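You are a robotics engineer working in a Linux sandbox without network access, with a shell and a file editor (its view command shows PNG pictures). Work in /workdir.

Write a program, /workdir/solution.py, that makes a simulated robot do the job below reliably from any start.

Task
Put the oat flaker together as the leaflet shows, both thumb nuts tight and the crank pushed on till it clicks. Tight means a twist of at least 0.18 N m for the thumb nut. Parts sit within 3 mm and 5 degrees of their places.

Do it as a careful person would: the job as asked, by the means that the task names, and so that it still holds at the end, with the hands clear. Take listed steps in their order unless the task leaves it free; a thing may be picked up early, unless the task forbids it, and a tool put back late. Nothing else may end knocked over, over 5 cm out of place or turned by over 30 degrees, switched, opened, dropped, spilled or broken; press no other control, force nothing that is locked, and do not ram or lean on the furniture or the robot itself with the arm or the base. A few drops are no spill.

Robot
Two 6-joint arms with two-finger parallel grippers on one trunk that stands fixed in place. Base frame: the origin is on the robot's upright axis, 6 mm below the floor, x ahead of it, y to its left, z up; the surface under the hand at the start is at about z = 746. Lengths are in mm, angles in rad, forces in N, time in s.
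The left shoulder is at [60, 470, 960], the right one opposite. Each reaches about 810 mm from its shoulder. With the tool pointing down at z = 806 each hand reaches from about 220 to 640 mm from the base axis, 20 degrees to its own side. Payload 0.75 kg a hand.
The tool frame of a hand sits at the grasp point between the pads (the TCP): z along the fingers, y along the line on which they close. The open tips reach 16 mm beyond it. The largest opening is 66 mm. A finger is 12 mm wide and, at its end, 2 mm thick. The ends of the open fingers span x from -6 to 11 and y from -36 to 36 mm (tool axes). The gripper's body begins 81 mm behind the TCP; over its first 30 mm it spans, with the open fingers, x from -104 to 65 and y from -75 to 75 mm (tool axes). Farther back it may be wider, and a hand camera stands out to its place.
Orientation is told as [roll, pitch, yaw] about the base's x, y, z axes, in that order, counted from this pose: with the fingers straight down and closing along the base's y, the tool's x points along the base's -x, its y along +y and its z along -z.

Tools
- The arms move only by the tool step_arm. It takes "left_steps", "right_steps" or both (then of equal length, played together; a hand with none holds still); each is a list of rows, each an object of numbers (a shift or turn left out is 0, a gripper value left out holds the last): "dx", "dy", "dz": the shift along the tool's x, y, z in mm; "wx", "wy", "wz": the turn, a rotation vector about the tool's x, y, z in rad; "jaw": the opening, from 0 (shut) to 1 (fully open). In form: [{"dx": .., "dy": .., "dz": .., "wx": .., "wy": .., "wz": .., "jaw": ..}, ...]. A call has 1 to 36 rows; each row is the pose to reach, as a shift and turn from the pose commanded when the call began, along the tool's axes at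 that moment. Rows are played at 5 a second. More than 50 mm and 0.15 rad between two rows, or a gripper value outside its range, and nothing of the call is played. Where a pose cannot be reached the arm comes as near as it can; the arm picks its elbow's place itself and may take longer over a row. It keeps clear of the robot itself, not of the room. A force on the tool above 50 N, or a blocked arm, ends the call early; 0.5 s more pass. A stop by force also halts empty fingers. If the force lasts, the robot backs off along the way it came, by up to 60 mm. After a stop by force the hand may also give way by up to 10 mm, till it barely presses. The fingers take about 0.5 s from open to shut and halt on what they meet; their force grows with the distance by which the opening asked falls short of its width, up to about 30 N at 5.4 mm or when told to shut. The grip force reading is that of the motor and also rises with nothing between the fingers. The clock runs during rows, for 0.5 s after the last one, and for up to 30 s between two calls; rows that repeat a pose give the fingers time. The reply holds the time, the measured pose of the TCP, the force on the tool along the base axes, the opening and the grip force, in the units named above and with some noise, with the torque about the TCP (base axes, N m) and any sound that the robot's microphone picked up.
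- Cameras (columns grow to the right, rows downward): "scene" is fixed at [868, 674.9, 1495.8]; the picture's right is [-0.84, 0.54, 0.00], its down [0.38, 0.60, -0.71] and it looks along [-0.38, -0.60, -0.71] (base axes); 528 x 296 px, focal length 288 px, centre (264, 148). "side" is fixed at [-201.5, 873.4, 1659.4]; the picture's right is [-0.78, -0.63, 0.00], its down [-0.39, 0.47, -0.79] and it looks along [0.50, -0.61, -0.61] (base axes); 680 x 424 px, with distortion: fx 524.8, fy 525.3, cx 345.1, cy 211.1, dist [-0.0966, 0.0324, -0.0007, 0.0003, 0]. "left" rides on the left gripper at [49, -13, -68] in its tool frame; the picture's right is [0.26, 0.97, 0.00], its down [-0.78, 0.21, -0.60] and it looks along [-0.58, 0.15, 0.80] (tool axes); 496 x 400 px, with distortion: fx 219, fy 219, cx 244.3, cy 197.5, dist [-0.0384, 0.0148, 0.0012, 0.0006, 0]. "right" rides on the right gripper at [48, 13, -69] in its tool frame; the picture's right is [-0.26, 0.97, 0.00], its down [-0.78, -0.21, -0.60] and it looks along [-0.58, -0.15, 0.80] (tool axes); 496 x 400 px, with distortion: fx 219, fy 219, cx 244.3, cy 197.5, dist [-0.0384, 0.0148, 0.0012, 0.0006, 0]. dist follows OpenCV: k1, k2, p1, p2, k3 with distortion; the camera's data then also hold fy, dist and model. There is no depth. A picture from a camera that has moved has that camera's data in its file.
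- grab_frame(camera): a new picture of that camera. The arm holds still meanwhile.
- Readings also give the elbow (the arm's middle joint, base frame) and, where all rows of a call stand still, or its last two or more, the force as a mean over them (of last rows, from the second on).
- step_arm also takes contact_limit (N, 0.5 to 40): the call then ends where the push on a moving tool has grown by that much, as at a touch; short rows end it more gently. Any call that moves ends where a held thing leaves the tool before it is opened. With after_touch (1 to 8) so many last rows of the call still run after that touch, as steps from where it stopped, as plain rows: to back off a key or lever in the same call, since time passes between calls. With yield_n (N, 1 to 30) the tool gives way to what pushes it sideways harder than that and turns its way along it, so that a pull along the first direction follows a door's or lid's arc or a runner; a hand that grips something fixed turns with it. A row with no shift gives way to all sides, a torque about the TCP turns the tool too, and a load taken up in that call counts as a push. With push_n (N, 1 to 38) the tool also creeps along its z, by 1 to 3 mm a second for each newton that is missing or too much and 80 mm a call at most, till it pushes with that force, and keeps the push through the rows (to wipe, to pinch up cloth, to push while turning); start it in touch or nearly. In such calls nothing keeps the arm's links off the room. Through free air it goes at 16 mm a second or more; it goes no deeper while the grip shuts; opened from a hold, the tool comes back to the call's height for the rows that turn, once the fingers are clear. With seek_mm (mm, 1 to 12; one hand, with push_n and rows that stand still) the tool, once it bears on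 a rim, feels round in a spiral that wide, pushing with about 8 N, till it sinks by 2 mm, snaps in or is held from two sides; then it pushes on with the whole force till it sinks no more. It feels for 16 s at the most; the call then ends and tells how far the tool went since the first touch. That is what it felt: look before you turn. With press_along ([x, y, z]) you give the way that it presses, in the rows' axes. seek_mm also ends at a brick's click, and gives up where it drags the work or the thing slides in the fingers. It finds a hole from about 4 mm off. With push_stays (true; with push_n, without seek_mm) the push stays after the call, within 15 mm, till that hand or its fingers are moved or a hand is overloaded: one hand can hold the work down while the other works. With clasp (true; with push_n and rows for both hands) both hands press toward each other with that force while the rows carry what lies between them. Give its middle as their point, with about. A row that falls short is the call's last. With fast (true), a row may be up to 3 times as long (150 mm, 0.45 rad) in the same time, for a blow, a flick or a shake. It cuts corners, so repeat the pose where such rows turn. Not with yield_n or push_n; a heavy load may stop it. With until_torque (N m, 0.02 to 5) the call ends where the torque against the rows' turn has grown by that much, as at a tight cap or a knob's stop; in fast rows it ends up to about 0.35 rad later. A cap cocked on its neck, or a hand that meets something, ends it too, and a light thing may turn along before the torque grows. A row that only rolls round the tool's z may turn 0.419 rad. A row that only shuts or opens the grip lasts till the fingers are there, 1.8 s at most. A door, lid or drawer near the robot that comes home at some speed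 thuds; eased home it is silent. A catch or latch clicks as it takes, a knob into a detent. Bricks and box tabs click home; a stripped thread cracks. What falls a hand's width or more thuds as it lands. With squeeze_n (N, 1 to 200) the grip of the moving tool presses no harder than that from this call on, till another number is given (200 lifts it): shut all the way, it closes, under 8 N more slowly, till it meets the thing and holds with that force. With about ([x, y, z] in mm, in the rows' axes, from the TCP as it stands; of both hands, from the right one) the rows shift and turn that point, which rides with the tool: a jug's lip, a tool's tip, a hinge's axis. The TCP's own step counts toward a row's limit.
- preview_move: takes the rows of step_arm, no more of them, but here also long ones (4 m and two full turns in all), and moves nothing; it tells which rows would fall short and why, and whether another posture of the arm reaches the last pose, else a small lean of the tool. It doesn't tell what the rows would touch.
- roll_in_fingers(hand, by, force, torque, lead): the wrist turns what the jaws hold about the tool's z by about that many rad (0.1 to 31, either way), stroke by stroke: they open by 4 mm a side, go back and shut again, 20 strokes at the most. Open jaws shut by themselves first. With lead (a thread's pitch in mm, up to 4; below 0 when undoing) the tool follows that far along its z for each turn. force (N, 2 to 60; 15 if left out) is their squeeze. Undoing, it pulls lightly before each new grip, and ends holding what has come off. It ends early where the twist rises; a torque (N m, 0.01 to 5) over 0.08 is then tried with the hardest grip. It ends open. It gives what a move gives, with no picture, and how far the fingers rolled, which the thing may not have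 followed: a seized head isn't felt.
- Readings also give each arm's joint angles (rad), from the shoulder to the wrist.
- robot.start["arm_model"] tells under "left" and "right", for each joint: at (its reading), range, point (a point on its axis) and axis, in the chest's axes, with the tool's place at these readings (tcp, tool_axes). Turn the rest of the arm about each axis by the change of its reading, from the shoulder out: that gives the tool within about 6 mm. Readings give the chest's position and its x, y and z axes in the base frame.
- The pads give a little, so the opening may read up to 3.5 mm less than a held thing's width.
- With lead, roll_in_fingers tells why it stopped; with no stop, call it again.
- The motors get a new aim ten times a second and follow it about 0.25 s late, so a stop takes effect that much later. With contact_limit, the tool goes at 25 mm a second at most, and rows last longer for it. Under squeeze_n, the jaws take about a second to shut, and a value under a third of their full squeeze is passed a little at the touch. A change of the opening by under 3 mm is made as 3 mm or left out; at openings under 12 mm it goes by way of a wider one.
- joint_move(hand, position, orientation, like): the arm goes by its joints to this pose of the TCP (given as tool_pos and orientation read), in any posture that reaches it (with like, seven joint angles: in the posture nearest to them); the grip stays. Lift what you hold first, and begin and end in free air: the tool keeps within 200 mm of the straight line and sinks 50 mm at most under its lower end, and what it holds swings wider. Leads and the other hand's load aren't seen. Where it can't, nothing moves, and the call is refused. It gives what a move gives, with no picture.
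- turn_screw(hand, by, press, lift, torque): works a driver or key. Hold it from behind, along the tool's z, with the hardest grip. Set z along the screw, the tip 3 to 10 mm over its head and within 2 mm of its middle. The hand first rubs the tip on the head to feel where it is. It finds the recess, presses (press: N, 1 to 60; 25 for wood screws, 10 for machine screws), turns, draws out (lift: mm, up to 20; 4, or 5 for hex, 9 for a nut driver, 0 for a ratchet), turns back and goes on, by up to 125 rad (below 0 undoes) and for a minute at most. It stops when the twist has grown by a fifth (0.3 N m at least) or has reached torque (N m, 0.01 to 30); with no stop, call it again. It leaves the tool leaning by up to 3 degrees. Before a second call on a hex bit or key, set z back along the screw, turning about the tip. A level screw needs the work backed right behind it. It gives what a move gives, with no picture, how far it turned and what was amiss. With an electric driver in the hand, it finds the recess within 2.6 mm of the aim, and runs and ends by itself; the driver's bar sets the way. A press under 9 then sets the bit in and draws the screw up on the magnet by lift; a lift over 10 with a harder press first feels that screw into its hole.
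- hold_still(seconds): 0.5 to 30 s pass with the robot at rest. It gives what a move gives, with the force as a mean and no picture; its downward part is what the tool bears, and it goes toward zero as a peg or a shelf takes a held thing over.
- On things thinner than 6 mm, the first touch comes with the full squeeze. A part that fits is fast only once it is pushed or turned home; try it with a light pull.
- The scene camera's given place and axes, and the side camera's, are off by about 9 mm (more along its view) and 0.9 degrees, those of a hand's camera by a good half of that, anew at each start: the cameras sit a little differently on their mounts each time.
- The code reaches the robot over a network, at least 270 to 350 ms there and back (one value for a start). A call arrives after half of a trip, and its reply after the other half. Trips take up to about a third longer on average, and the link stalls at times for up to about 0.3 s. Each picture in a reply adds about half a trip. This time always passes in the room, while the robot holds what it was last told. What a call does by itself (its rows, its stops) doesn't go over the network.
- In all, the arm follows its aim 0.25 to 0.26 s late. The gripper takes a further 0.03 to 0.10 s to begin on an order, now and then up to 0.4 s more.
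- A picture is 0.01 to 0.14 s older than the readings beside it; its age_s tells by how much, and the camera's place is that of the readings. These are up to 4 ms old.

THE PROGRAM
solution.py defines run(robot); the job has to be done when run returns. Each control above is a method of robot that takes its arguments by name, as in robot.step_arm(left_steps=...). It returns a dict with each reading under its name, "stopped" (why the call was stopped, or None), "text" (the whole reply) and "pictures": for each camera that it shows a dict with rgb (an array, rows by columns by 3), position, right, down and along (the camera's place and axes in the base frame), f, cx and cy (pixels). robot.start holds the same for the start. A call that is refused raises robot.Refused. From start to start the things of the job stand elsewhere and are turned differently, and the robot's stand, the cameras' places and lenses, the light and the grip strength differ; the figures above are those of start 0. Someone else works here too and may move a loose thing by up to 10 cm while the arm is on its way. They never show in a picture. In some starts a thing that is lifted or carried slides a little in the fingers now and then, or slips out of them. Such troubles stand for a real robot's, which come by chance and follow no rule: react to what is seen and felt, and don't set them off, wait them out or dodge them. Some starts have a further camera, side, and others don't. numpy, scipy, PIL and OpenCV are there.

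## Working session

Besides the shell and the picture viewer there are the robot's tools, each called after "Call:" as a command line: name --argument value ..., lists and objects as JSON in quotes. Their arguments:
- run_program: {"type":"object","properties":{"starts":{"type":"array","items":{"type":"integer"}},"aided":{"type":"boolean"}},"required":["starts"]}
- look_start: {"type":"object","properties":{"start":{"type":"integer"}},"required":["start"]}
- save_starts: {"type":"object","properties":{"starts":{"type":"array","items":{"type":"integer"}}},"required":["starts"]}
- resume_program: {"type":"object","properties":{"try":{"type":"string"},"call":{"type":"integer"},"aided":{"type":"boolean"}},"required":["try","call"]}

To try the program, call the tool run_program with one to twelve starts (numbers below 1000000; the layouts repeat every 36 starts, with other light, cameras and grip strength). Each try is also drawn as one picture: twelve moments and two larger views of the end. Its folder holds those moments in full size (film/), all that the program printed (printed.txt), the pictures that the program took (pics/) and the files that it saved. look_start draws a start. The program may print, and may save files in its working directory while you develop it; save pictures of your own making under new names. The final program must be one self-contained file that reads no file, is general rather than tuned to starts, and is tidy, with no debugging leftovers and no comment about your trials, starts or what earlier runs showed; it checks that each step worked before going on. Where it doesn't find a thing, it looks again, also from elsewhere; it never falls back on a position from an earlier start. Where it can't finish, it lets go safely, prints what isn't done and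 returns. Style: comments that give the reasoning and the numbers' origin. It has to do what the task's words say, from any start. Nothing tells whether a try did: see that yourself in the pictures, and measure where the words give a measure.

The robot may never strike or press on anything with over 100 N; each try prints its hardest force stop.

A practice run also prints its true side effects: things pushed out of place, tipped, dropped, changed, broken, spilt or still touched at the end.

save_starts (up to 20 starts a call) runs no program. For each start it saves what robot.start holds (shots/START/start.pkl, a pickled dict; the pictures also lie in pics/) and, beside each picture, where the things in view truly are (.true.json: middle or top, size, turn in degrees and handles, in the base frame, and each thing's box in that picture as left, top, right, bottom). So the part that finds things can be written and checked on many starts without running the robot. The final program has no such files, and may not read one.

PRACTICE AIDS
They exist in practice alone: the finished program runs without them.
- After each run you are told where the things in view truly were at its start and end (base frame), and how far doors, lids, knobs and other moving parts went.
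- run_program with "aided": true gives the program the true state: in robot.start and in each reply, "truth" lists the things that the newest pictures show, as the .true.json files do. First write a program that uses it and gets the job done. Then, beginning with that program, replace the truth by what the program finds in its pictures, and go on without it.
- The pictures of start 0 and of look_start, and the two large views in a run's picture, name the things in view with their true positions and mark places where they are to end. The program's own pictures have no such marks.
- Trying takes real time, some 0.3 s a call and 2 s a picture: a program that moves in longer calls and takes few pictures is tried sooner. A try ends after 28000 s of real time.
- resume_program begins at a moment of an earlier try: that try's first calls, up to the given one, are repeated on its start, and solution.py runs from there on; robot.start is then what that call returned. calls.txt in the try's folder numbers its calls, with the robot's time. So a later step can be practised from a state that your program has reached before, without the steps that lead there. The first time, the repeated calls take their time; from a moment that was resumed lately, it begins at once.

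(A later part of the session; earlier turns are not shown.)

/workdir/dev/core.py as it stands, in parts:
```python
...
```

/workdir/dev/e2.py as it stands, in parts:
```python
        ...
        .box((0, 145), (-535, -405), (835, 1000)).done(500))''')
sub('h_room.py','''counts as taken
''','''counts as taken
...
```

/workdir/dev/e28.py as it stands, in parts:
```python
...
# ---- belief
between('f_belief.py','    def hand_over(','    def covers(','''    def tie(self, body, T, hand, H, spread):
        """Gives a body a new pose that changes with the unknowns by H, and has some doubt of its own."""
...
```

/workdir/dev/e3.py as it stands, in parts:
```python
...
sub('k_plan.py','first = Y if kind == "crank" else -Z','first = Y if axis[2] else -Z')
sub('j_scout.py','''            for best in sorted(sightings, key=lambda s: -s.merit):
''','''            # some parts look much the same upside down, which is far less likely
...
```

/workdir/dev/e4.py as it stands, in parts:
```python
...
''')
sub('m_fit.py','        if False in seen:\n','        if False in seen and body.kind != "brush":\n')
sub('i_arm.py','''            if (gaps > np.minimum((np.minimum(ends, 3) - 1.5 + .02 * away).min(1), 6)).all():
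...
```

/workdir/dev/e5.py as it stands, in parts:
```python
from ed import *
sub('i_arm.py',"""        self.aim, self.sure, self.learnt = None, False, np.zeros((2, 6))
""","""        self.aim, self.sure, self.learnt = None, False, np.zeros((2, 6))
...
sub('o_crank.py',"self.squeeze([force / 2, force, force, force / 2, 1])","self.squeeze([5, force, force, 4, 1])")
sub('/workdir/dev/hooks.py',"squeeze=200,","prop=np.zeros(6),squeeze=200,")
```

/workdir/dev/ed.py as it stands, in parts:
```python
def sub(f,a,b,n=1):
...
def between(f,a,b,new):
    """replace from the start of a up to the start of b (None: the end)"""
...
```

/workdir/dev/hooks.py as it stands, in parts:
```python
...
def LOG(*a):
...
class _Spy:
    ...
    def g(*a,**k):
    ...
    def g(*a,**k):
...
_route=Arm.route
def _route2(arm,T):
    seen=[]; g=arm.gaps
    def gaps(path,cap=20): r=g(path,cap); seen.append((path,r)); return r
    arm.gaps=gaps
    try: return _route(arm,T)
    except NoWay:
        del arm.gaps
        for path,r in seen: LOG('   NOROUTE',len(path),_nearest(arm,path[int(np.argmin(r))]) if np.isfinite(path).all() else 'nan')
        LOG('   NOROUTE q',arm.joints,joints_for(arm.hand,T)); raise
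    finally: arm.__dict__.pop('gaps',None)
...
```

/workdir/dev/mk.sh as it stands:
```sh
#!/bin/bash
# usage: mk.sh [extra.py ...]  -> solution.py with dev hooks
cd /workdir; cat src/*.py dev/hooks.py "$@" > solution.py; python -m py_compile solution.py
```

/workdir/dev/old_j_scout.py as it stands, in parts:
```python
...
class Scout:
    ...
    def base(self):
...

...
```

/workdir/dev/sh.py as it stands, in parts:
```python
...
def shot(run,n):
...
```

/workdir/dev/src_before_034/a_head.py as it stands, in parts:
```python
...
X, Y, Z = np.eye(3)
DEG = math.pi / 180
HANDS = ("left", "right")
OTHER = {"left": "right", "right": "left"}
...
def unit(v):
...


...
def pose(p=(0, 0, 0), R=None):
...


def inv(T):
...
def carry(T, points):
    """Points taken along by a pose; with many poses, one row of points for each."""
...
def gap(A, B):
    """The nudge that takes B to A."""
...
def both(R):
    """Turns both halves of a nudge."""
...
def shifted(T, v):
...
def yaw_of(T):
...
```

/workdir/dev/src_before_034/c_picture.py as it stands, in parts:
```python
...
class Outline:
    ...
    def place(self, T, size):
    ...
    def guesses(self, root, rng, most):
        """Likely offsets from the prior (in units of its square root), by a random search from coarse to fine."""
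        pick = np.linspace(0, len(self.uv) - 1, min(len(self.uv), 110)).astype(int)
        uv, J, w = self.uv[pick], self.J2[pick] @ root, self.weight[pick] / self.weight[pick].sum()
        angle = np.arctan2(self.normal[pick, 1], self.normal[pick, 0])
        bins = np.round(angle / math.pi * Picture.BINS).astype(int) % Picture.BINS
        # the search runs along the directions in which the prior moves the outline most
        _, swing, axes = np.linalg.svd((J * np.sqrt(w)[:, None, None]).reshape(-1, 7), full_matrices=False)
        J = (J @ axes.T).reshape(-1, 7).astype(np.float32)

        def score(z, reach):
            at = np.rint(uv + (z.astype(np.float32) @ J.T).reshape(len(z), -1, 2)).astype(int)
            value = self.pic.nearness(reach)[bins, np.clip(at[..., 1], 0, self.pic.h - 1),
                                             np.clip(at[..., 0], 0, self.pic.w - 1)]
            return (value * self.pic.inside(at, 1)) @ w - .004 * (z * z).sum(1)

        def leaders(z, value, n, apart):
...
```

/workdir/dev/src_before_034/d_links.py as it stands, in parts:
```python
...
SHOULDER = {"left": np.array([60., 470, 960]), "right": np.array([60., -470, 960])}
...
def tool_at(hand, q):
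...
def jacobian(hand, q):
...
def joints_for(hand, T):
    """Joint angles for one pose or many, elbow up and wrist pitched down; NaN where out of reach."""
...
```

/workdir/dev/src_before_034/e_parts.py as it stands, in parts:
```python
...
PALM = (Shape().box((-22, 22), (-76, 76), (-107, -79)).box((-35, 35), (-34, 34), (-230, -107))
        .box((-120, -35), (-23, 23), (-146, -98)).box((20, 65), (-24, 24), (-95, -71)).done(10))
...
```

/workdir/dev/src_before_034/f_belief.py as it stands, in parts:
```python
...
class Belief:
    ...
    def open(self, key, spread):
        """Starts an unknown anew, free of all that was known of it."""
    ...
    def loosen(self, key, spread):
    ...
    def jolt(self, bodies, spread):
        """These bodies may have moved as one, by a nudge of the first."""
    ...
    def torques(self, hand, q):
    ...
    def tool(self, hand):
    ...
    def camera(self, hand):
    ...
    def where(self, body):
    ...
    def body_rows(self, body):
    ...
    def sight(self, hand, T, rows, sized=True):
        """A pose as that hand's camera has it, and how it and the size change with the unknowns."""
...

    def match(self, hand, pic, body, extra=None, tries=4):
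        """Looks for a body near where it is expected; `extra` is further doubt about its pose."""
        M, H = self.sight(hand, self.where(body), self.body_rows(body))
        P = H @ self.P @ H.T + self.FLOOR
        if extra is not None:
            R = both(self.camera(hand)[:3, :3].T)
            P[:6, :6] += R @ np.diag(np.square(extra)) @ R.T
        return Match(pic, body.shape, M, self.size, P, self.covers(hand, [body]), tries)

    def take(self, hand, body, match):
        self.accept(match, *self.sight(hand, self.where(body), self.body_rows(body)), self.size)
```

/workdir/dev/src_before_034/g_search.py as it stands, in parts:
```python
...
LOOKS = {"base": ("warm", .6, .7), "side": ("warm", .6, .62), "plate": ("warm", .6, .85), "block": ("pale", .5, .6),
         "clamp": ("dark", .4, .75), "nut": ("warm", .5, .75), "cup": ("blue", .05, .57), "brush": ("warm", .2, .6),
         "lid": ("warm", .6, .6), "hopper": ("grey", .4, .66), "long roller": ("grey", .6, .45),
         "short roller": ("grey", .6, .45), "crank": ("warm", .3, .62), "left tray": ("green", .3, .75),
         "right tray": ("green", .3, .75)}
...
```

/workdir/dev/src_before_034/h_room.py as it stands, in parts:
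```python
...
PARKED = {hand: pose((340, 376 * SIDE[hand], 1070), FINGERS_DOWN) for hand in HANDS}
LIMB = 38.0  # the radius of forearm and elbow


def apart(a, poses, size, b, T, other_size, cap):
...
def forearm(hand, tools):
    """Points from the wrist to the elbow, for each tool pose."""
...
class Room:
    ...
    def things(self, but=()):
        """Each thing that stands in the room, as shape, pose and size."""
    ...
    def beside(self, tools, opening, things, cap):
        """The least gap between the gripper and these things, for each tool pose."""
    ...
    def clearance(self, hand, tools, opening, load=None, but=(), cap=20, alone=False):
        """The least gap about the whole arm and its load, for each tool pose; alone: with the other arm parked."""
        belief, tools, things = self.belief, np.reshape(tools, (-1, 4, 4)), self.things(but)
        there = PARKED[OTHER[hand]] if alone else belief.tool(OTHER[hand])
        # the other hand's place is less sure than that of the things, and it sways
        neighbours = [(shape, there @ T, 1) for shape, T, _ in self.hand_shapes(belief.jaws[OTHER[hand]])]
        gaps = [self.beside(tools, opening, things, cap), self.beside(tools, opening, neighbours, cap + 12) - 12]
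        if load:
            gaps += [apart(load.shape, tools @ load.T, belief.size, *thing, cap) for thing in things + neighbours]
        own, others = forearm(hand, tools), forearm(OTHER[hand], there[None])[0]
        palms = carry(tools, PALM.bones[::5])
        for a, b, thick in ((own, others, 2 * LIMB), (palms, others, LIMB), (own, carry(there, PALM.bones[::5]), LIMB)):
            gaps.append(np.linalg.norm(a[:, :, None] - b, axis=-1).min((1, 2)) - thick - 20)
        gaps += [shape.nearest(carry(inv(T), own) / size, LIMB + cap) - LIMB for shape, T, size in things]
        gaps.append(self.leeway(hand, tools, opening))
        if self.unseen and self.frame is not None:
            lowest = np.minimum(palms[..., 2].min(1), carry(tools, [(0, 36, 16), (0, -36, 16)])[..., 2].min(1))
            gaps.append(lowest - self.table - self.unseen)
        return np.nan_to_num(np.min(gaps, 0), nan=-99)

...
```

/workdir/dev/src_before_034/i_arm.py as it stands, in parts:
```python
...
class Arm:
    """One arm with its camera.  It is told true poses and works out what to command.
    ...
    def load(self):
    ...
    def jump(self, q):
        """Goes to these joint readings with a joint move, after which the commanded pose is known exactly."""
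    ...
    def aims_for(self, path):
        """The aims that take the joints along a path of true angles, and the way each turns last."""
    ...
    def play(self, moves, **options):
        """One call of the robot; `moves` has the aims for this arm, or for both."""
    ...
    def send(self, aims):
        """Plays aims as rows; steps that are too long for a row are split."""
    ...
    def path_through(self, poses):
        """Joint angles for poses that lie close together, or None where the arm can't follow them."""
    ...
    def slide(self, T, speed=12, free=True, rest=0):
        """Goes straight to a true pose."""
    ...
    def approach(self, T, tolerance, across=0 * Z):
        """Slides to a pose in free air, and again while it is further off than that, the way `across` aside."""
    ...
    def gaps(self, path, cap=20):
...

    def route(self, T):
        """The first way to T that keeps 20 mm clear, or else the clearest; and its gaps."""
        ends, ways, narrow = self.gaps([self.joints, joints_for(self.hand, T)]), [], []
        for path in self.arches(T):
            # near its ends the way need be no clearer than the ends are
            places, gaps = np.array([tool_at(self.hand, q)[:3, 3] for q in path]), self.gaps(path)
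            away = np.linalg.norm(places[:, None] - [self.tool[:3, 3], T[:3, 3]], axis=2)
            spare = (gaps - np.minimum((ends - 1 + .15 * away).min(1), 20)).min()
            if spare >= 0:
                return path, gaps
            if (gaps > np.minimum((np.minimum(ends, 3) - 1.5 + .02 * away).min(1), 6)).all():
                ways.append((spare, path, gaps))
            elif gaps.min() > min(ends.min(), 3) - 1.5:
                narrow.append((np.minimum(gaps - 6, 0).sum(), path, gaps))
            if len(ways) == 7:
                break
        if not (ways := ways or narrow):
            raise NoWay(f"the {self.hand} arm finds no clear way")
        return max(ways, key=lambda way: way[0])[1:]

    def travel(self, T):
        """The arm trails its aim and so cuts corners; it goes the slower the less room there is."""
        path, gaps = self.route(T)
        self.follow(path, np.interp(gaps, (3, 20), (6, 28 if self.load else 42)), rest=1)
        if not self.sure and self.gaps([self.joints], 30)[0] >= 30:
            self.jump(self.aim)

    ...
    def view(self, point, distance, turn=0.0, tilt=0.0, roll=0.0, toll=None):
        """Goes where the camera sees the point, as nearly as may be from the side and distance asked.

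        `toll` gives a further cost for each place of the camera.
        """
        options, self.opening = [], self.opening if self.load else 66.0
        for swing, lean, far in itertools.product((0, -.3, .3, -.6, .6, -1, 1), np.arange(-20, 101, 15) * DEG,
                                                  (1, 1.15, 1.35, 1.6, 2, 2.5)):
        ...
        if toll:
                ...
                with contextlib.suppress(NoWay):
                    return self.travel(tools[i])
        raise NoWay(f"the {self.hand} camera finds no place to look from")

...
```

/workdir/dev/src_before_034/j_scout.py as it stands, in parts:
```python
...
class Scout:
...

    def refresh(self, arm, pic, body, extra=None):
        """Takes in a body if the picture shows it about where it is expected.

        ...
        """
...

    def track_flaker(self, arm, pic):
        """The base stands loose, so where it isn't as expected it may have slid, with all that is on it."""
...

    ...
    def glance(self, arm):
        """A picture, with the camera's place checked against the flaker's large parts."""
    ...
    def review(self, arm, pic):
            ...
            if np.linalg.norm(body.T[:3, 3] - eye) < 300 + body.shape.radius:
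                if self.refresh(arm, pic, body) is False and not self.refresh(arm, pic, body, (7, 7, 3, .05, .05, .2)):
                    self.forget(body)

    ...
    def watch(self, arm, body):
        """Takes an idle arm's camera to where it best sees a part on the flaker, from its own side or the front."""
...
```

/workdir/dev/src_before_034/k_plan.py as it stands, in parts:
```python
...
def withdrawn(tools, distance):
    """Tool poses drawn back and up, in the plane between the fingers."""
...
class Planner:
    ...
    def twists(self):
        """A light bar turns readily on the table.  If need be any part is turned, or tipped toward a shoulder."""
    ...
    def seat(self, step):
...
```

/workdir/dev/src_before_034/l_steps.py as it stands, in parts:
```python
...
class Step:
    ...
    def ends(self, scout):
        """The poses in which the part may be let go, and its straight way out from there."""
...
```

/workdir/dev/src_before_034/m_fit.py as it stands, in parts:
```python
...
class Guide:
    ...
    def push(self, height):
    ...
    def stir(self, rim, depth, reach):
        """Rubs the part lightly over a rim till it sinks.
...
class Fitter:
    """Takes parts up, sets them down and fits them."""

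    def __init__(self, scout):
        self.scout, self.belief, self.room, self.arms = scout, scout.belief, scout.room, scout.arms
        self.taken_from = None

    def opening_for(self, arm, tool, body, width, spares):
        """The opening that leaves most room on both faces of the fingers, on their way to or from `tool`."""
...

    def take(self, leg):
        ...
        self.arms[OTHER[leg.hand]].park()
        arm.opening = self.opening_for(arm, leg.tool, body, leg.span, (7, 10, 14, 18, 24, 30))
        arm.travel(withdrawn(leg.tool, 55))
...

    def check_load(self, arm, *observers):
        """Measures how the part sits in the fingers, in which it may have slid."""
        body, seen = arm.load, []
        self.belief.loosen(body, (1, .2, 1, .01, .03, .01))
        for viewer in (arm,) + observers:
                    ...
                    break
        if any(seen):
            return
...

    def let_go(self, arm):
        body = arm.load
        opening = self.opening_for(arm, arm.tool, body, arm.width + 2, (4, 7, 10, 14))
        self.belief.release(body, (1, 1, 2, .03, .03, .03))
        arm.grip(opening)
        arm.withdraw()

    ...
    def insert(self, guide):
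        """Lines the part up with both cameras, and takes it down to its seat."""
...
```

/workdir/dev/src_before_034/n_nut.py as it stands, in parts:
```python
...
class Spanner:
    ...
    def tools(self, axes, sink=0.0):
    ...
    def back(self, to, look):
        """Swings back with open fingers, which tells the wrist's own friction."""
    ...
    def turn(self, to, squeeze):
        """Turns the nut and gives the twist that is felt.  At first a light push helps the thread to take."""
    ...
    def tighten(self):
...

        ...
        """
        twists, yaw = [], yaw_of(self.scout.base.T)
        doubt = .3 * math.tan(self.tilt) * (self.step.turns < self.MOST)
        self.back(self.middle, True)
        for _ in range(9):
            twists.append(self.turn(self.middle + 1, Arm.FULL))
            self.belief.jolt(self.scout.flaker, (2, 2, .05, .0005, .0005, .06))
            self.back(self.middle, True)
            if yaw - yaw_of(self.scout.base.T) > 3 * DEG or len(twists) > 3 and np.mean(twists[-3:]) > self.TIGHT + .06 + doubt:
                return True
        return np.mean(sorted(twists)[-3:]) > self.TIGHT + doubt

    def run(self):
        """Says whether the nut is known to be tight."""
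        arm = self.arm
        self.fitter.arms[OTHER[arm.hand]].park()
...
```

View /workdir/dev/m.png

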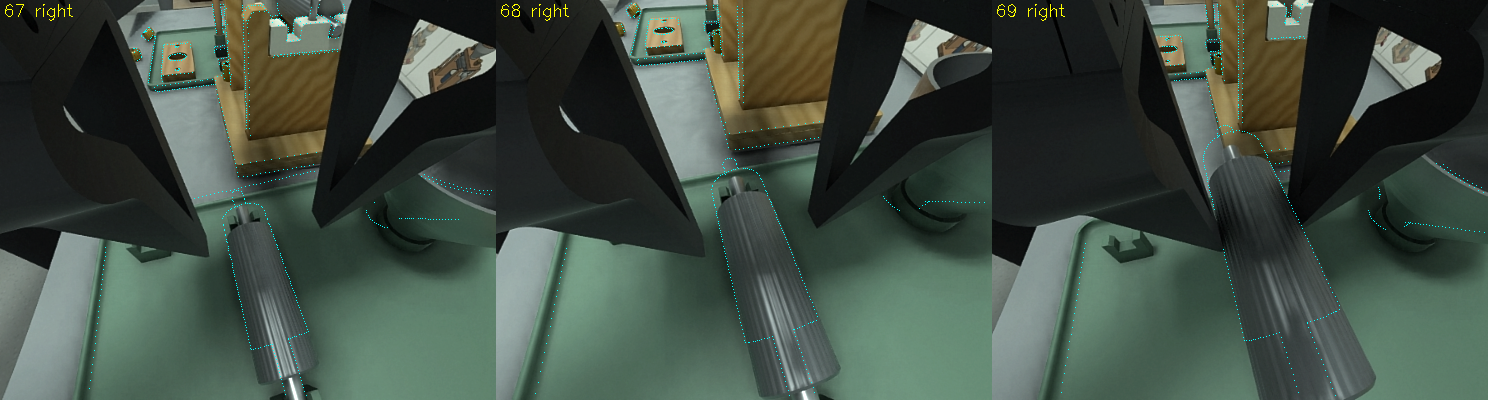

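```bash
cd /workdir; grep -n -B8 -A6 "leant on" runs/033_start28/log.txt | grep -v "match\|TRUTH" | cut -c1-220; sed -n 338,341p runs/033_start28/calls.txt | cut -c1-300; ls runs/033_start28/cp | tr '\n' ' '; python - <<'E'
import pickle
s=pickle.load(open('/workdir/shots/28/start.pkl','rb')); print(s['arm_model']['right'].keys() if hasattr(s['arm_model']['right'],'keys') else type(s['arm_model']['right']))
E
```

```text
794- 338  832.8    NOROUTE 111 30.0 hand-base (all -11.4) at [ 355.  -35. 1136.]
795- 338  832.8    NOROUTE 109 30.0 hand-base (all 0.4) at [409.  43. 949.]
796- 338  832.8    NOROUTE 111 30.0 hand-base (all -2.5) at [393.  15. 956.]
797- 338  832.8    NOROUTE 116 30.0 hand-base (all -17.4) at [ 383.    4. 1075.]
798- 338  832.8    NOROUTE 120 30.0 hand-base (all -26.0) at [ 377.   -4. 1112.]
799- 338  832.8    NOROUTE 125 30.0 hand-base (all -11.4) at [ 355.  -35. 1136.]
800- 338  832.8    NOROUTE 132 30.0 hand-base (all -11.9) at [ 355.  -35. 1137.]
801- 338  832.8    NOROUTE q [-0.33 -0.21  1.77 -0.    1.59 -0.33] [-1.38  0.86  1.41  1.68  1.3  -2.26]
802: 339  841.9 TEXT step_arm the right forearm leant on something, up to 38 N | hardest press of base, trunk or arm so far: 37 N
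803- 339  841.9   move left v42 to [331.1 -37.  943.3] err [-2.4 -2.6  1.3] [-0.1  0.1 -0.1] w 66.0 F [0.5, -1.0, 3.0]
804- 340  844.4 TEXT step_arm hardest press of base, trunk or arm so far: 37 N
805- 340  844.4   move right v6 to [484.4 -53.5 933.7] err [2.3 0.2 5. ] [ 0.7 -0.4 -0.2] w 17.2 F [5.9, 5.9, -2.6]
806- 341  845.9 TEXT step_arm hardest press of base, trunk or arm so far: 37 N
807- 341  845.9   move right v6 to [481.2 -54.5 926.7] err [-0.9 -0.8 -2. ] [-0.2  0.1  0. ] w 17.2 F [-3.3, -4.2, 1.0]
808- 342  845.9 PIC 92 right
338 832.8 s step_arm
339 841.9 s step_arm
340 844.4 s step_arm
341 845.9 s step_arm
0045.pkl 0069.pkl 0111.pkl 0128.pkl 0163.pkl 0191.pkl 0210.pkl 0235.pkl 0259.pkl 0280.pkl 0310.pkl 0326.pkl 0352.pkl 0364.pkl 0394.pkl 0570.pkl 0747.pkl 0770.pkl 0794.pkl 0803.pkl 0857.pkl 0907.pkl 0956.pkl 1004.pkl 1052.pkl 1100.pkl 1109.pkl 1163.pkl 1189.pkl dict_keys(['at', 'range', 'point', 'axis', 'slides', 'tcp', 'tool_axes'])
```

```bash
cd /workdir; sed -n 780,793p runs/033_start28/log.txt | grep -v "match\|TRUTH\|NOROUTE" | cut -c1-200; cat > /tmp/t2.py <<'E'
import sys; sys.path.insert(0,'/workdir/dev')
from sh import *
np.set_printoptions(precision=1,suppress=True)
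pic,hand,job=shot('033_start28',92); B=job.belief
for h in HANDS:
    T=B.tool(h); print(h,T[:3,3],'z',T[:3,2].round(2),'x',T[:3,0].round(2),'wrist,elbow',forearm(h,T[None])[0][[0,-1]])
a=job.arms['left']; print('gap',a.gaps([a.joints],60))
T=a.tool; B.q['left']=joints_for('left',PARKED['left']); path,gaps=a.route(T); print(np.round(gaps)); print(np.array([tool_at('left',q)[:3,3] for q in path])[::8])
E
python /tmp/t2.py; ls runs/033_start28/film | head -20; python dev/sh.py 033_start28 92,93 1 2
```

```text
left [331.1 -37.  943.3] z [ 0.9 -0.1 -0.3] x [-0.3  0.  -0.9] wrist,elbow [[ 144.2  -20.5 1011.8]
 [  99.7  238.7 1156.1]]
right [481.3 -54.5 926.6] z [ 0.4  0.  -0.9] x [-0.9 -0.  -0.4] wrist,elbow [[ 406.9  -55.1 1111.9]
 [ 215.7 -283.8 1146.1]]
gap [38.3]
[20. 20. 20. 20. 20. 20. 20. 20. 20. 20. 20. 20. 20. 20. 20. 20. 20. 20. 20. 20. 20. 20. 20. 20. 20. 20. 20. 20. 20. 20. 20. 20. 20. 20. 20. 20. 20. 20. 20. 20. 20. 20. 20. 20.
 20. 20. 20. 20. 20. 20. 20. 20. 20. 20. 20. 20. 20. 20. 20. 20. 20. 20. 20. 20. 20. 20. 20. 20. 18. 14. 11.  8.  8.  8. 11. 12. 16. 17. 18. 20. 20. 20. 15. 10.  6.  2.  3.  6.
  9. 13. 17. 20. 20. 20. 20. 17. 17. 20. 20. 20. 20. 20.]
[[ 344.2  375.6 1083.8]
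 [ 342.3  374.2 1172.1]
 [ 365.5  352.3 1177.4]
 [ 388.9  321.3 1173.3]
 [ 407.5  283.7 1170.8]
 [ 419.7  240.1 1169.9]
 [ 424.1  191.2 1170.5]
 [ 419.2  138.  1172.3]
 [ 403.7   82.  1175.1]
 [ 376.5   25.2 1178.4]
 [ 336.9  -30.3 1181.7]
 [ 331.1  -37.  1098.5]
 [ 331.1  -37.  1003. ]]
00_0s.png
01_79s.png
02_170s.png
03_268s.png
04_440s.png
05_683s.png
06_1061s.png
07_1310s.png
08_1618s.png
09_1996s.png
10_2584s.png
11_3024s.png
```

View /workdir/dev/m.png

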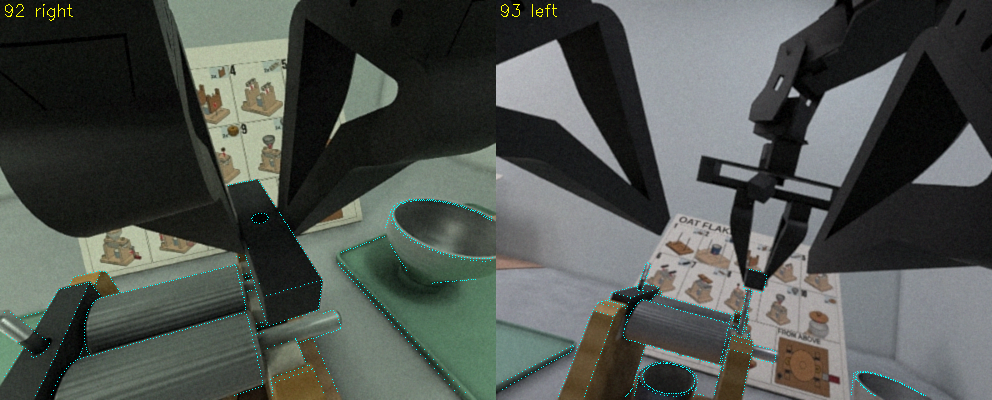

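```bash
cd /workdir/dev; cat > /tmp/e1.py <<'E'
import sys; sys.path.insert(0,'/workdir/dev')
from ed import *
# 1
sub('c_picture.py','''        _, swing, axes = np.linalg.svd((J * np.sqrt(w)[:, None, None]).reshape(-1, 7), full_matrices=False)
''','''        _, swing, axes = np.linalg.svd(np.r_[(J * np.sqrt(w)[:, None, None]).reshape(-1, 7), 1e-6 * np.eye(7)], False)
''')
# 11
sub('h_room.py','''        palms = carry(tools, PALM.bones[::5])
        for a, b, thick in ((own, others, 2 * LIMB), (palms, others, LIMB), (own, carry(there, PALM.bones[::5]), LIMB)):
            gaps.append(np.linalg.norm(a[:, :, None] - b, axis=-1).min((1, 2)) - thick - 20)
''','''        hands = carry(tools, HAND_POINTS)
        for a, b, thick in ((own, others, 2 * LIMB), (hands, others, LIMB), (own, carry(there, HAND_POINTS), LIMB)):
            gaps.append(np.linalg.norm(a[:, :, None] - b, axis=-1).min((1, 2)) - thick - 25)
''')
sub('h_room.py','''            lowest = np.minimum(palms[..., 2].min(1), carry(tools, [(0, 36, 16), (0, -36, 16)])[..., 2].min(1))
            gaps.append(lowest - self.table - self.unseen)
''','''            gaps.append(hands[..., 2].min(1) - self.table - self.unseen)
''')
sub('h_room.py','''LIMB = 38.0  # the radius of forearm and elbow
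''','''LIMB = 38.0  # the radius of forearm and elbow
HAND_POINTS = np.r_[PALM.bones[::5], [(0, sign * y, z) for sign in (1, -1) for y, z in ((36, 16), (49, -16), (60, -40))]]
''')
sub('i_arm.py','''    def route(self, T):
        """The first way to T that keeps 20 mm clear, or else the clearest; and its gaps."""''','''    def route(self, T, needed):
        """The first way to T that keeps 20 mm clear, or else the clearest; and its gaps.  A narrow one only if needed."""''')
sub('i_arm.py','''            elif gaps.min() > min(ends.min(), 3) - 1.5:''','''            elif needed and gaps.min() > min(ends.min(), 3) - 1.5:''')
sub('i_arm.py','''    def travel(self, T):''','''    def travel(self, T, needed=True):''')
sub('i_arm.py','''self.route(T)''','''self.route(T, needed)''')
sub('i_arm.py','''return self.travel(tools[i])''','''return self.travel(tools[i], needed=False)''')
sub('/workdir/dev/hooks.py','def _route2(arm,T):','def _route2(arm,T,*a):')
sub('/workdir/dev/hooks.py','return _route(arm,T)','return _route(arm,T,*a)')
sub('/workdir/dev/hooks.py',"        for path,r in seen: LOG(","        for path,r in seen[:3*a[0]]: LOG(")
# 2
between('m_fit.py','    def opening_for(','    def take(','''    def opening_for(self, tool, body, width, least, most):
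        """The opening that is halfway between a part and what stands beside it, on the way to or from `tool`."""
        way, spares = np.array([withdrawn(tool, back) for back in (0, 10, 25)]), np.arange(least, 2 * most + 3, 3)
        gaps = np.array([self.room.beside(way, width + spare, self.room.things([body]), 1).min() for spare in spares])
        return min(66, width + max(least, spares[np.argmin(np.r_[gaps[1:] > gaps[0] - .7, 0])] / 2))

''')
sub('m_fit.py','self.opening_for(arm, leg.tool, body, leg.span, (7, 10, 14, 18, 24, 30))','self.opening_for(leg.tool, body, leg.span, 7, 30)')
sub('m_fit.py','self.opening_for(arm, arm.tool, body, arm.width + 2, (4, 7, 10, 14))','self.opening_for(arm.tool, body, arm.width + 2, 4, 14)')
# 3
sub('f_belief.py','''    def match(self, hand, pic, body, extra=None, tries=4):
        """Looks for a body near where it is expected; `extra` is further doubt about its pose."""
        M, H = self.sight(hand, self.where(body), self.body_rows(body))
        P = H @ self.P @ H.T + self.FLOOR
        if extra is not None:
            R = both(self.camera(hand)[:3, :3].T)
            P[:6, :6] += R @ np.diag(np.square(extra)) @ R.T
''','''    def match(self, hand, pic, body, extra=0.0, tries=4):
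        """Looks for a body near where it is expected; `extra` is further doubt about its pose."""
        M, H = self.sight(hand, self.where(body), self.body_rows(body))
        further = H[:, self.slots[body]] * extra
        P = H @ self.P @ H.T + further @ further.T + self.FLOOR
''')
# 10
between('n_nut.py','''        twists, yaw = [], yaw_of''','    def run(self)','''        twists, yaw = [], yaw_of(self.scout.base.T)
        doubt = .3 * math.tan(self.tilt) * (self.step.turns < self.MOST)
        self.back(self.middle, True)
        # the nut has twelve flats, so of three strokes begun 10 degrees apart one holds best
        for begin in (1, -1, 0) * 3:
            twists.append(self.turn(self.at + 1, Arm.FULL))
            self.belief.jolt(self.scout.flaker, (2, 2, .05, .0005, .0005, .06))
            self.back(self.middle + begin, True)
            felt = np.mean(sorted(twists)[-2:]) - doubt
            if yaw - yaw_of(self.scout.base.T) > 3 * DEG or len(twists) > 3 and felt > self.TIGHT + .14:
                return True
        return felt > self.TIGHT + .03

''')
E
python /tmp/e1.py; sed -n 1,145p ../src/b_shape.py | sed -n 12,108p
```

```text
    def __init__(self, spacing=1.5):
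        self.spacing = spacing
        self.pieces, self.barrels, self.corners = [], [], []

    def line(self, a, b, n1, n2, hole=0):
        a, b = np.asarray(a, float), np.asarray(b, float)
        n = max(1, round(np.linalg.norm(b - a) / self.spacing))
        for i in range(n):
            self.pieces.append(np.r_[a + (b - a) * (i + .5) / n, (b - a) / n, n1, n2, hole])
        return self

    def ring(self, centre, r, axis=Z, hole=0):
        """The rim between a flat face that looks along the axis and a round wall."""
        n = max(12, round(2 * math.pi * r / self.spacing))
        for out in circle(axis, n):
            wall = -out if hole else out
            self.pieces.append(np.r_[centre + r * out, np.cross(axis, out) * 2 * math.pi * r / n, axis, wall, hole])
        return self

    def solid(self, points):
        self.corners.append(np.array(points, float))
        return self

    def box(self, xs, ys, zs):
        return self.solid(list(itertools.product(xs, ys, zs)))

    def prism(self, outline, u, v, lo, hi):
        """The edges of a counter-clockwise outline in the (u, v) plane, drawn out along u x v."""
        w = np.cross(u, v)
        p = [a * u + b * v for a, b in outline]
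        out = [unit(np.cross(b - a, w)) for a, b in zip(p, p[1:] + p[:1])]
        for i, (a, b) in enumerate(zip(p, p[1:] + p[:1])):
            self.line(a + lo * w, b + lo * w, -w, out[i]).line(a + hi * w, b + hi * w, w, out[i])
            if out[i] @ out[i - 1] < .85:
                self.line(a + lo * w, a + hi * w, out[i], out[i - 1])
        return self

    def lathe(self, profile, centre=(0, 0, 0), axis=Z):
        """Round walls through the (radius, height) points, which rise along the axis."""
        ends = [(np.asarray(centre) + h * axis, r) for r, h in profile]
        for (a, ra), (b, rb) in zip(ends, ends[1:]):
            if np.linalg.norm(b - a) > .01:
                self.barrels.append((a, b, ra, rb))
                self.solid(np.r_[a + ra * circle(axis, 14), b + rb * circle(axis, 14)])
        return self

    def done(self, coarse=5.0):
        """Also lays points along the solids' edges: where two convex solids meet, an edge of one is in the other."""
        self.edges = np.array(self.pieces).reshape(-1, 13)
        hulls = [ConvexHull(c) for c in self.corners]
        planes = [np.unique(h.equations.round(5), axis=0) for h in hulls]
        self.planes = np.concatenate(planes)
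        self.starts = np.cumsum([0] + [len(p) for p in planes[:-1]])
        self.hull = np.concatenate(self.corners)
        self.low, self.high = self.hull.min(0), self.hull.max(0)
        self.middle = (self.low + self.high) / 2
        self.radius = np.linalg.norm(self.hull - self.middle, axis=1).max()
        bones = []
        for h in hulls:
            for face, corner in itertools.product(range(len(h.simplices)), range(3)):
                other = h.neighbors[face, corner]
                if other > face and h.equations[face, :3] @ h.equations[other, :3] < .999:
                    a, b = h.points[np.delete(h.simplices[face], corner)]
                    bones.append(np.linspace(a, b, 2 + int(np.linalg.norm(b - a) / coarse)))
        points = np.random.default_rng(0).uniform(self.low, self.high, (2000, 3))
        self.filling = points[self.distance(points) < -.5][:100]
        bones = np.concatenate([self.hull, self.filling[:20]] + bones)
        self.bones = bones[np.unique(np.round(bones / (.5 * coarse)), axis=0, return_index=True)[1]]
        return self

    def seen_from(self, eye):
        """Middles, runs and weights of the edges that face the eye, and the way to their lighter side if known."""
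        e = self.edges
        to_eye = unit(eye - e[:, :3])
        f1, f2 = (e[:, 6:9] * to_eye).sum(1), (e[:, 9:12] * to_eye).sum(1)
        low, high = np.minimum(f1, f2), np.maximum(f1, f2)
        # a fold beside a face seen nearly edge-on melts into the outline next to it
        weight = np.where(low <= 0, 1.0, np.clip((low - .08) * 4, 0, .6))
        weight[e[:, 12] > 0] = 1.5
        keep = np.where(e[:, 12] > 0, f1 > .12, high > 0) & (weight > 0)
        rows = [np.c_[e[:, :6], weight, -e[:, 9:12] * (e[:, 12:] == 1)][keep]]
        for a, b, ra, rb in self.barrels:
            length = np.linalg.norm(b - a)
            axis, slope = (b - a) / length, (rb - ra) / length
            along = (eye - a) @ axis
            side = eye - a - along * axis
            c = (ra + slope * along) / (np.linalg.norm(side) + 1e-9)
            if abs(c) < .97:
                n = max(1, round(length / self.spacing))
                t = (np.arange(n)[:, None] + .5) / n
                for sign in (1, -1):
                    out = c * unit(side) + sign * math.sqrt(1 - c * c) * np.cross(axis, unit(side))
                    run = b - a + (rb - ra) * out
                    rows.append(np.c_[a + ra * out + t * run, np.tile(np.r_[run / n, 1, 0, 0, 0], (n, 1))])
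        e = np.concatenate(rows)
        return e[:, :3], e[:, 3:6], e[:, 6], e[:, 7:]
```

```bash
cd /workdir/dev; cat > /tmp/e2.py <<'E'
import sys; sys.path.insert(0,'/workdir/dev')
from ed import *
between('j_scout.py','    def refresh(','    def track_flaker(','''    def refresh(self, arm, pic, body, *extras):
        """Takes in a body if the picture shows it where it is expected or, clearly better, within a further doubt.

        Gives True if so, False if it is plainly not there, and None if the picture can't tell.
        """
        usual, first = LOOKS[body.kind][2], self.belief.match(arm.hand, pic, body)

        def worth(match):
            fair = match.share > .7 * usual and match.length > (45 if match.seen > .2 else 450) and match.surprise < 5
            return match.all_round * min(1, 1.2 * match.length / max(first.length, 1)) if fair else -1

        best, doubt = first, np.zeros(6)
        for extra in extras if body.hand or first.seen > .4 or first.length > 450 else ():
            if worth(best) < .9 * usual:
                match = self.belief.match(arm.hand, pic, body, extra, tries=8)
                if worth(match) > worth(best) + .12:
                    best, doubt = match, extra
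        if worth(best) >= 0:
            self.belief.loosen(body, doubt)
            self.belief.take(arm.hand, body, best)
            return True
        return False if first.seen > .6 and first.length > 60 and first.all_round < .5 * usual else None

''')
sub('j_scout.py','''                if self.refresh(arm, pic, body) is False and not self.refresh(arm, pic, body, (7, 7, 3, .05, .05, .2)):
''','''                if self.refresh(arm, pic, body, (8, 8, 2, .01, .01, .04), (5, 5, 3, .05, .05, .25)) is False:
''')
between('m_fit.py','''        body, seen = arm.load, []
''','''        if any(seen):''','''        body = arm.load
        self.belief.loosen(body, (1, .2, 1, .01, .03, .01))
        seen = [self.scout.refresh(arm, self.scout.glance(arm), body, *self.SLIPS)]
        seen += [self.scout.refresh(viewer, self.scout.glance(viewer), body) for viewer in observers]
''')
sub('m_fit.py','''    """Takes parts up, sets them down and fits them."""
''','''    """Takes parts up, sets them down and fits them."""

    # how a part may have gone astray in the fingers: along the pads, round them, or any way
    SLIPS = (8, .5, 8, .01, .04, .01), (4, 2, 4, .08, .25, .08), (10, 6, 10, .25, .35, .25)
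''')
E
python /tmp/e2.py; cat > /tmp/t3.py <<'E'
import sys; sys.path.insert(0,'/workdir/dev')
from sh import *
import re
np.set_printoptions(precision=0,suppress=True)
tot=0;t0=time.time()
for run in sys.argv[1:]:
    run='033_start'+run
    for f in sorted(glob.glob('/workdir/runs/%s/shots/*.pkl'%run))[20:170]:
        n=int(f[-7:-4]); pic,hand,job=shot(run,n); B=job.belief; S=job.scout; arm=job.arms[hand]
        if S.base is None or not S.loose: continue
        S.refresh(arm,pic,S.base)
        for b in [arm.load] if arm.load else [b for b in S.loose if np.linalg.norm(carry(b.T,b.shape.middle)-arm.tool[:3,3])<90]:
            tot+=1
            if b.hand: B.loosen(b,(1,.2,1,.01,.03,.01))
            got=[]; lo=B.loosen; B.loosen=lambda k,s:(got.append(s),lo(k,s)); ms=[]; mt=B.match; B.match=lambda *a,**k:(ms.append(mt(*a,**k)),ms[-1])[1]
            T0=b.T; r=S.refresh(arm,pic,b,*(Fitter.SLIPS if b.hand else ((8, 8, 2, .01, .01, .04), (5, 5, 3, .05, .05, .25))))
            del B.loosen,B.match
            if r and np.any(got[0]):
                d=gap(b.T,T0); print(run[9:],n,b.kind+'*'*bool(b.hand),' '.join('%.2f/%.2f'%(m.share,m.all_round) for m in ms),d[:3],d[3:]/DEG,flush=True)
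print('total',tot,time.time()-t0)
E
(timeout 560 python /tmp/t3.py 0 3 14 20 > /tmp/a.txt &  timeout 560 python /tmp/t3.py 22 29 10 32 > /tmp/b.txt; wait); cat /tmp/a.txt /tmp/b.txt
```

```text
0 84 long roller 0.41/0.25 0.61/0.59 [  0. -10.  -1.] [-0.  0.  1.]
0 85 long roller 0.39/0.24 0.62/0.55 [ -0. -12.   1.] [-0.  0.  0.]
0 86 long roller* 0.30/0.21 0.48/0.43 [10. -0. -1.] [0. 1. 0.]
3 71 block* 0.10/0.10 0.11/0.10 0.10/0.09 0.50/0.48 [-3. 13. -1.] [-17.  -2.  20.]
3 116 plate 0.88/0.89 0.93/0.93 [1. 0. 0.] [-0.  0. -1.]
3 143 nut 0.26/0.26 0.73/0.74 [ 3.  2. -2.] [-0.  0.  0.]
14 62 long roller 0.47/0.33 0.50/0.50 [-0. -8. -1.] [-2.  0. -0.]
14 68 long roller 0.30/0.17 0.40/0.40 0.41/0.41 [-1. -8. -2.] [ 3. -1.  0.]
total 407 60.15935802459717
22 34 cup* 0.69/0.69 0.69/0.70 [0. 1. 9.] [-1. -0.  0.]
22 43 side 0.49/0.43 0.61/0.56 [ 1. -0. -0.] [-0. -1.  0.]
22 57 side 0.55/0.49 0.61/0.56 0.65/0.60 [-0.  0.  0.] [ 0. -0.  0.]
22 110 clamp 0.56/0.61 0.68/0.72 0.70/0.75 [-0.  1. -4.] [ 2.  4. -1.]
29 56 nut 0.42/0.42 0.45/0.44 0.60/0.57 [-3.  3. -2.] [ 15.   7. -11.]
29 81 clamp 0.47/0.39 0.44/0.38 0.59/0.63 [-4. -0. -1.] [0. 6. 1.]
29 133 nut* 0.50/0.47 0.49/0.46 0.50/0.48 0.53/0.42 [1. 0. 1.] [-2.  3. -1.]
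29 134 nut* 0.54/0.29 0.51/0.28 0.62/0.49 0.51/0.31 [-0. -0.  0.] [11. -0.  4.]
10 67 long roller 0.38/0.27 0.50/0.52 [  4. -14.  -1.] [ 0. -0. -0.]
10 68 long roller 0.43/0.26 0.64/0.62 [  5. -17.   0.] [-0. -0.  0.]
10 69 long roller* 0.37/0.16 0.71/0.66 [17. -0. -0.] [ 0.  1. -0.]
10 70 long roller* 0.47/0.12 0.68/0.63 [17. -0. -1.] [0. 1. 0.]
10 72 long roller* 0.29/0.08 0.49/0.19 0.24/0.12 0.32/0.19 [-9. -0. 18.] [-0.  7. -0.]
10 84 long roller* 0.24/0.13 0.25/0.14 0.25/0.13 0.37/0.22 [ 3. -8. -0.] [-7. -1.  1.]
10 85 long roller 0.26/0.09 0.37/0.32 0.33/0.22 [  2. -23.  -0.] [-1. -1.  0.]
10 109 clamp 0.50/0.39 0.79/0.80 [4. 0. 1.] [-1.  1. -0.]
10 110 clamp 0.79/0.77 0.80/0.79 [5. 0. 1.] [-1.  0. -0.]
10 111 clamp* 0.42/0.30 0.55/0.47 0.54/0.38 0.55/0.46 [-5. -2.  5.] [ 2. -2. -1.]
10 113 clamp 0.47/0.47 0.49/0.49 0.55/0.49 [ 5.  8. -8.] [-0.  3. -0.]
total 431 61.61922764778137
```

```bash
cd /workdir; cat > dev/ent.py <<'E'
"""ent.py RUN...: attempts per entry"""
import sys,re,collections
D=collections.defaultdict(list)
for r in sys.argv[1:]:
    cur=None
    for l in open('/workdir/runs/%s/log.txt'%r):
        m=re.search(r'ENTRY (?:left |right )?([a-z ]+) (\d) depth',l)
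        if m:
            if m[2]=='0': D[m[1]].append([1,r.split('start')[1]])
            else: D[m[1]][-1][0]=int(m[2])+1
for k,v in D.items(): print(k,len(v),' '.join('%d(%s)'%(n,r) for n,r in v if n>1))
E
python dev/ent.py 033_start{0,2,3,8,10,12,14,20,22,28,29,32}; grep -h "ENTRY.*nut" runs/033_start{0,3,14,20,22,28,29}/log.txt | awk '{printf "%s:%s ",$6,$8}'; ls dev/x*.py
```

```text
cup 12 2(2)
side 48 2(2) 2(22) 2(32)
block 23 2(22)
short roller 11 
long roller 12 7(10)
clamp 20 
plate 9 6(0)
nut 18 7(0) 7(0) 4(0) 7(2) 3(14) 4(22) 2(29)
hopper 7 
lid 7 
crank 14 
brush 7 
0:-3.2/-3.1/-3.2 1:-3.3/-3.0/-3.2 2:-3.2/-2.9/-3.2 3:-3.6/-3.5/-3.7 4:-3.7/-3.3/-3.8 5:-3.5/-3.7/-3.9 6:-3.8/1.3/1.4 0:5.2/5.2/5.3 0:-2.9/-2.6/-2.4 1:-2.4/-3.8/-2.2 2:-2.7/-2.5/-2.4 3:-2.4/-2.7/-2.8 4:-2.7/-2.7/-2.9 5:-2.7/-2.9/-2.9 6:-2.8/-2.6/-2.6 0:-1.5/-1.4/-1.8 1:-1.5/-1.5/-1.6 2:-1.7/-1.4/-1.6 3:-1.3/7.0/7.1 0:-0.5/6.4/6.5 0:4.6/4.6/7.4 0:-1.5/-1.4/-1.5 1:-1.4/-1.2/-1.6 2:-1.6/6.8/6.9 0:0.8/9.0/9.0 0:4.5/4.5/8.9 0:7.2/7.2/9.3 0:-3.0/-1.2/-1.2 1:-1.3/-1.4/-1.4 2:-1.2/-1.3/-1.2 3:6.5/6.5/6.6 0:5.7/5.7/5.8 0:5.6/5.6/7.1 0:2.0/5.5/9.5 0:-0.6/-0.6/-0.6 1:7.4/7.4/7.5 0:2.6/3.6/4.2 dev/x1.py
dev/x2.py
dev/x3.py
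dev/x4.py
dev/x5.py
dev/x6.py
dev/x7.py
```

```bash
cd /workdir; cat > dev/x8.py <<'E'
CAP=1050
_leaflet=leaflet
def leaflet(): return [s for s in _leaflet() if s.name=='left nut']
_YIELD=1/np.array([60,265,227,78,150,10.4])
def _dirs(g):
    out=(g.arm.tool[:3,3]-SHOULDER[g.arm.hand])@g.scout.base.T[:3,:3]; r=unit(out*[1,1,0]); return r,np.cross(Z,r)
def _lead(g,F): return _YIELD*(-Z@jacobian(g.arm.hand,g.arm.joints)[:3])/1000*F
def _where(g):
    r,t=_dirs(g); p=(inv(g.step.place(g.scout))@g.arm.belief.where(g.body))[:3,3]; return np.round([p@r,p@t,p[2]-g.mouth],1)
def _go(g,poses,F=None):
    aims=g.arm.aims_for(g.arm.path_through(poses))[0]
    if F is not None: aims=[a+_lead(g,f) for a,f in zip(aims,F)]
    g.arm.send(aims); LOG('   at',_where(g))
def v_old(g,h): g.stir(g.mouth,5,2.5)
def v_peck(g,h):
    r,t=_dirs(g); last=0*X
    for i in range(1,13):
        a=i*2.4; p=.95*math.sqrt(i)*(math.cos(a)*r+math.sin(a)*t)-.7*r
        _go(g,[g.tool(h+2,last),g.tool(h+2.5,p),g.tool(h+2.5,p),g.tool(h+1,p),g.tool(h-1.5,p),g.tool(h-4,p)]); last=p
        if g.reached<h-2.2: return
def _lines(g,h,F,d):
    r,t=_dirs(g); last=0*X
    for i,o in enumerate((0,1.3,-1.3,2.6,-2.6,.6,-.6)):
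        xs=np.linspace(-4,4,9)-.4*d; p=o*t+xs[0]*r
        _go(g,[g.tool(h+2,last),g.tool(h+2.5,p),g.tool(h+2.5,p),g.tool(h,p)]+[g.tool(h-d,o*t+x*r) for x in xs],[0]*4+[F]*9); last=o*t+xs[-1]*r
        if g.reached<h-1.6: return
def v_lineF(g,h): _lines(g,h,2.5,0)
def v_lineP(g,h): _lines(g,h,0,4)
def _rub(g,h,F,A,R):
    r,t=_dirs(g)
    for rows in np.arange(1,81).reshape(-1,8):
        _go(g,[g.tool(h,A*math.sin(i*math.pi/4)*r+R*np.interp(i,(0,24,80),(0,1,-1))*t) for i in rows],[F]*8)
        if g.reached<h-1.3: return
def v_rub25(g,h): _rub(g,h,2.5,4,4.5)
def v_rub12(g,h): _rub(g,h,1.3,4,3.5)
def v_seek(g,h):
    arm=g.arm
    try: arm.play({arm:[arm.aim]*2},push_n=4,seek_mm=5,press_along=(-arm.tool[2,:3]).tolist())
    except Stopped: pass
    q=arm.belief.q[arm.hand]; arm.aim,arm.sure=q-arm.SAG*arm.belief.torques(arm.hand,q),False; LOG('   at',_where(g))
def _insert(fitter,g):
    arm,other=g.arm,fitter.arms[OTHER[g.arm.hand]]; fitter.scout.watch(other,arm.load); seat=g.seat; rim=g.mouth
    rng=np.random.default_rng(int(abs(seat[2,3]*1e4))); V=[v_old,v_peck,v_lineF,v_lineP,v_rub25,v_rub12]; r,t=_dirs(g)
    LOG('TILT',math.acos(-arm.tool[2,2])/DEG)
    for n in range(200):
        if n%len(V)==0: a=rng.uniform(0,7); rng.shuffle(V)
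        v=V[n%len(V)] if _S['t']<950 else v_seek
        g.seat=seat; arm.approach(g.tool(rim+8),3)
        if not arm.sure: arm.slide(g.tool(rim+25),6); arm.jump(arm.aim); arm.approach(g.tool(rim+8),3)
        fitter.check_load(arm,other)
        g.seat=shifted(seat,2.2*(math.cos(a)*r+math.sin(a)*t))
        arm.approach(g.tool(rim+3),1,across=Z); g.push(rim-5); h=g.reached; w=_where(g); t0=_S['t']; b0=g.scout.base.T
        if h<rim-3: LOG('TRIAL direct',w); continue
        v(g,h); t1=_S['t']; h1=g.reached; w1=_where(g)
        g.seat=shifted(seat,w1[0]*r+w1[1]*t); g.push(rim-9)
        LOG('TRIAL',v.__name__,'ok' if g.reached<h-3.5 else 'no','t %.1f'%(t1-t0),w,w1,_where(g))
        arm.slide(g.tool(rim+8),3,free=False)
Fitter.insert=_insert
E
dev/mk.sh dev/x8.py && echo built
```

```text
built
```

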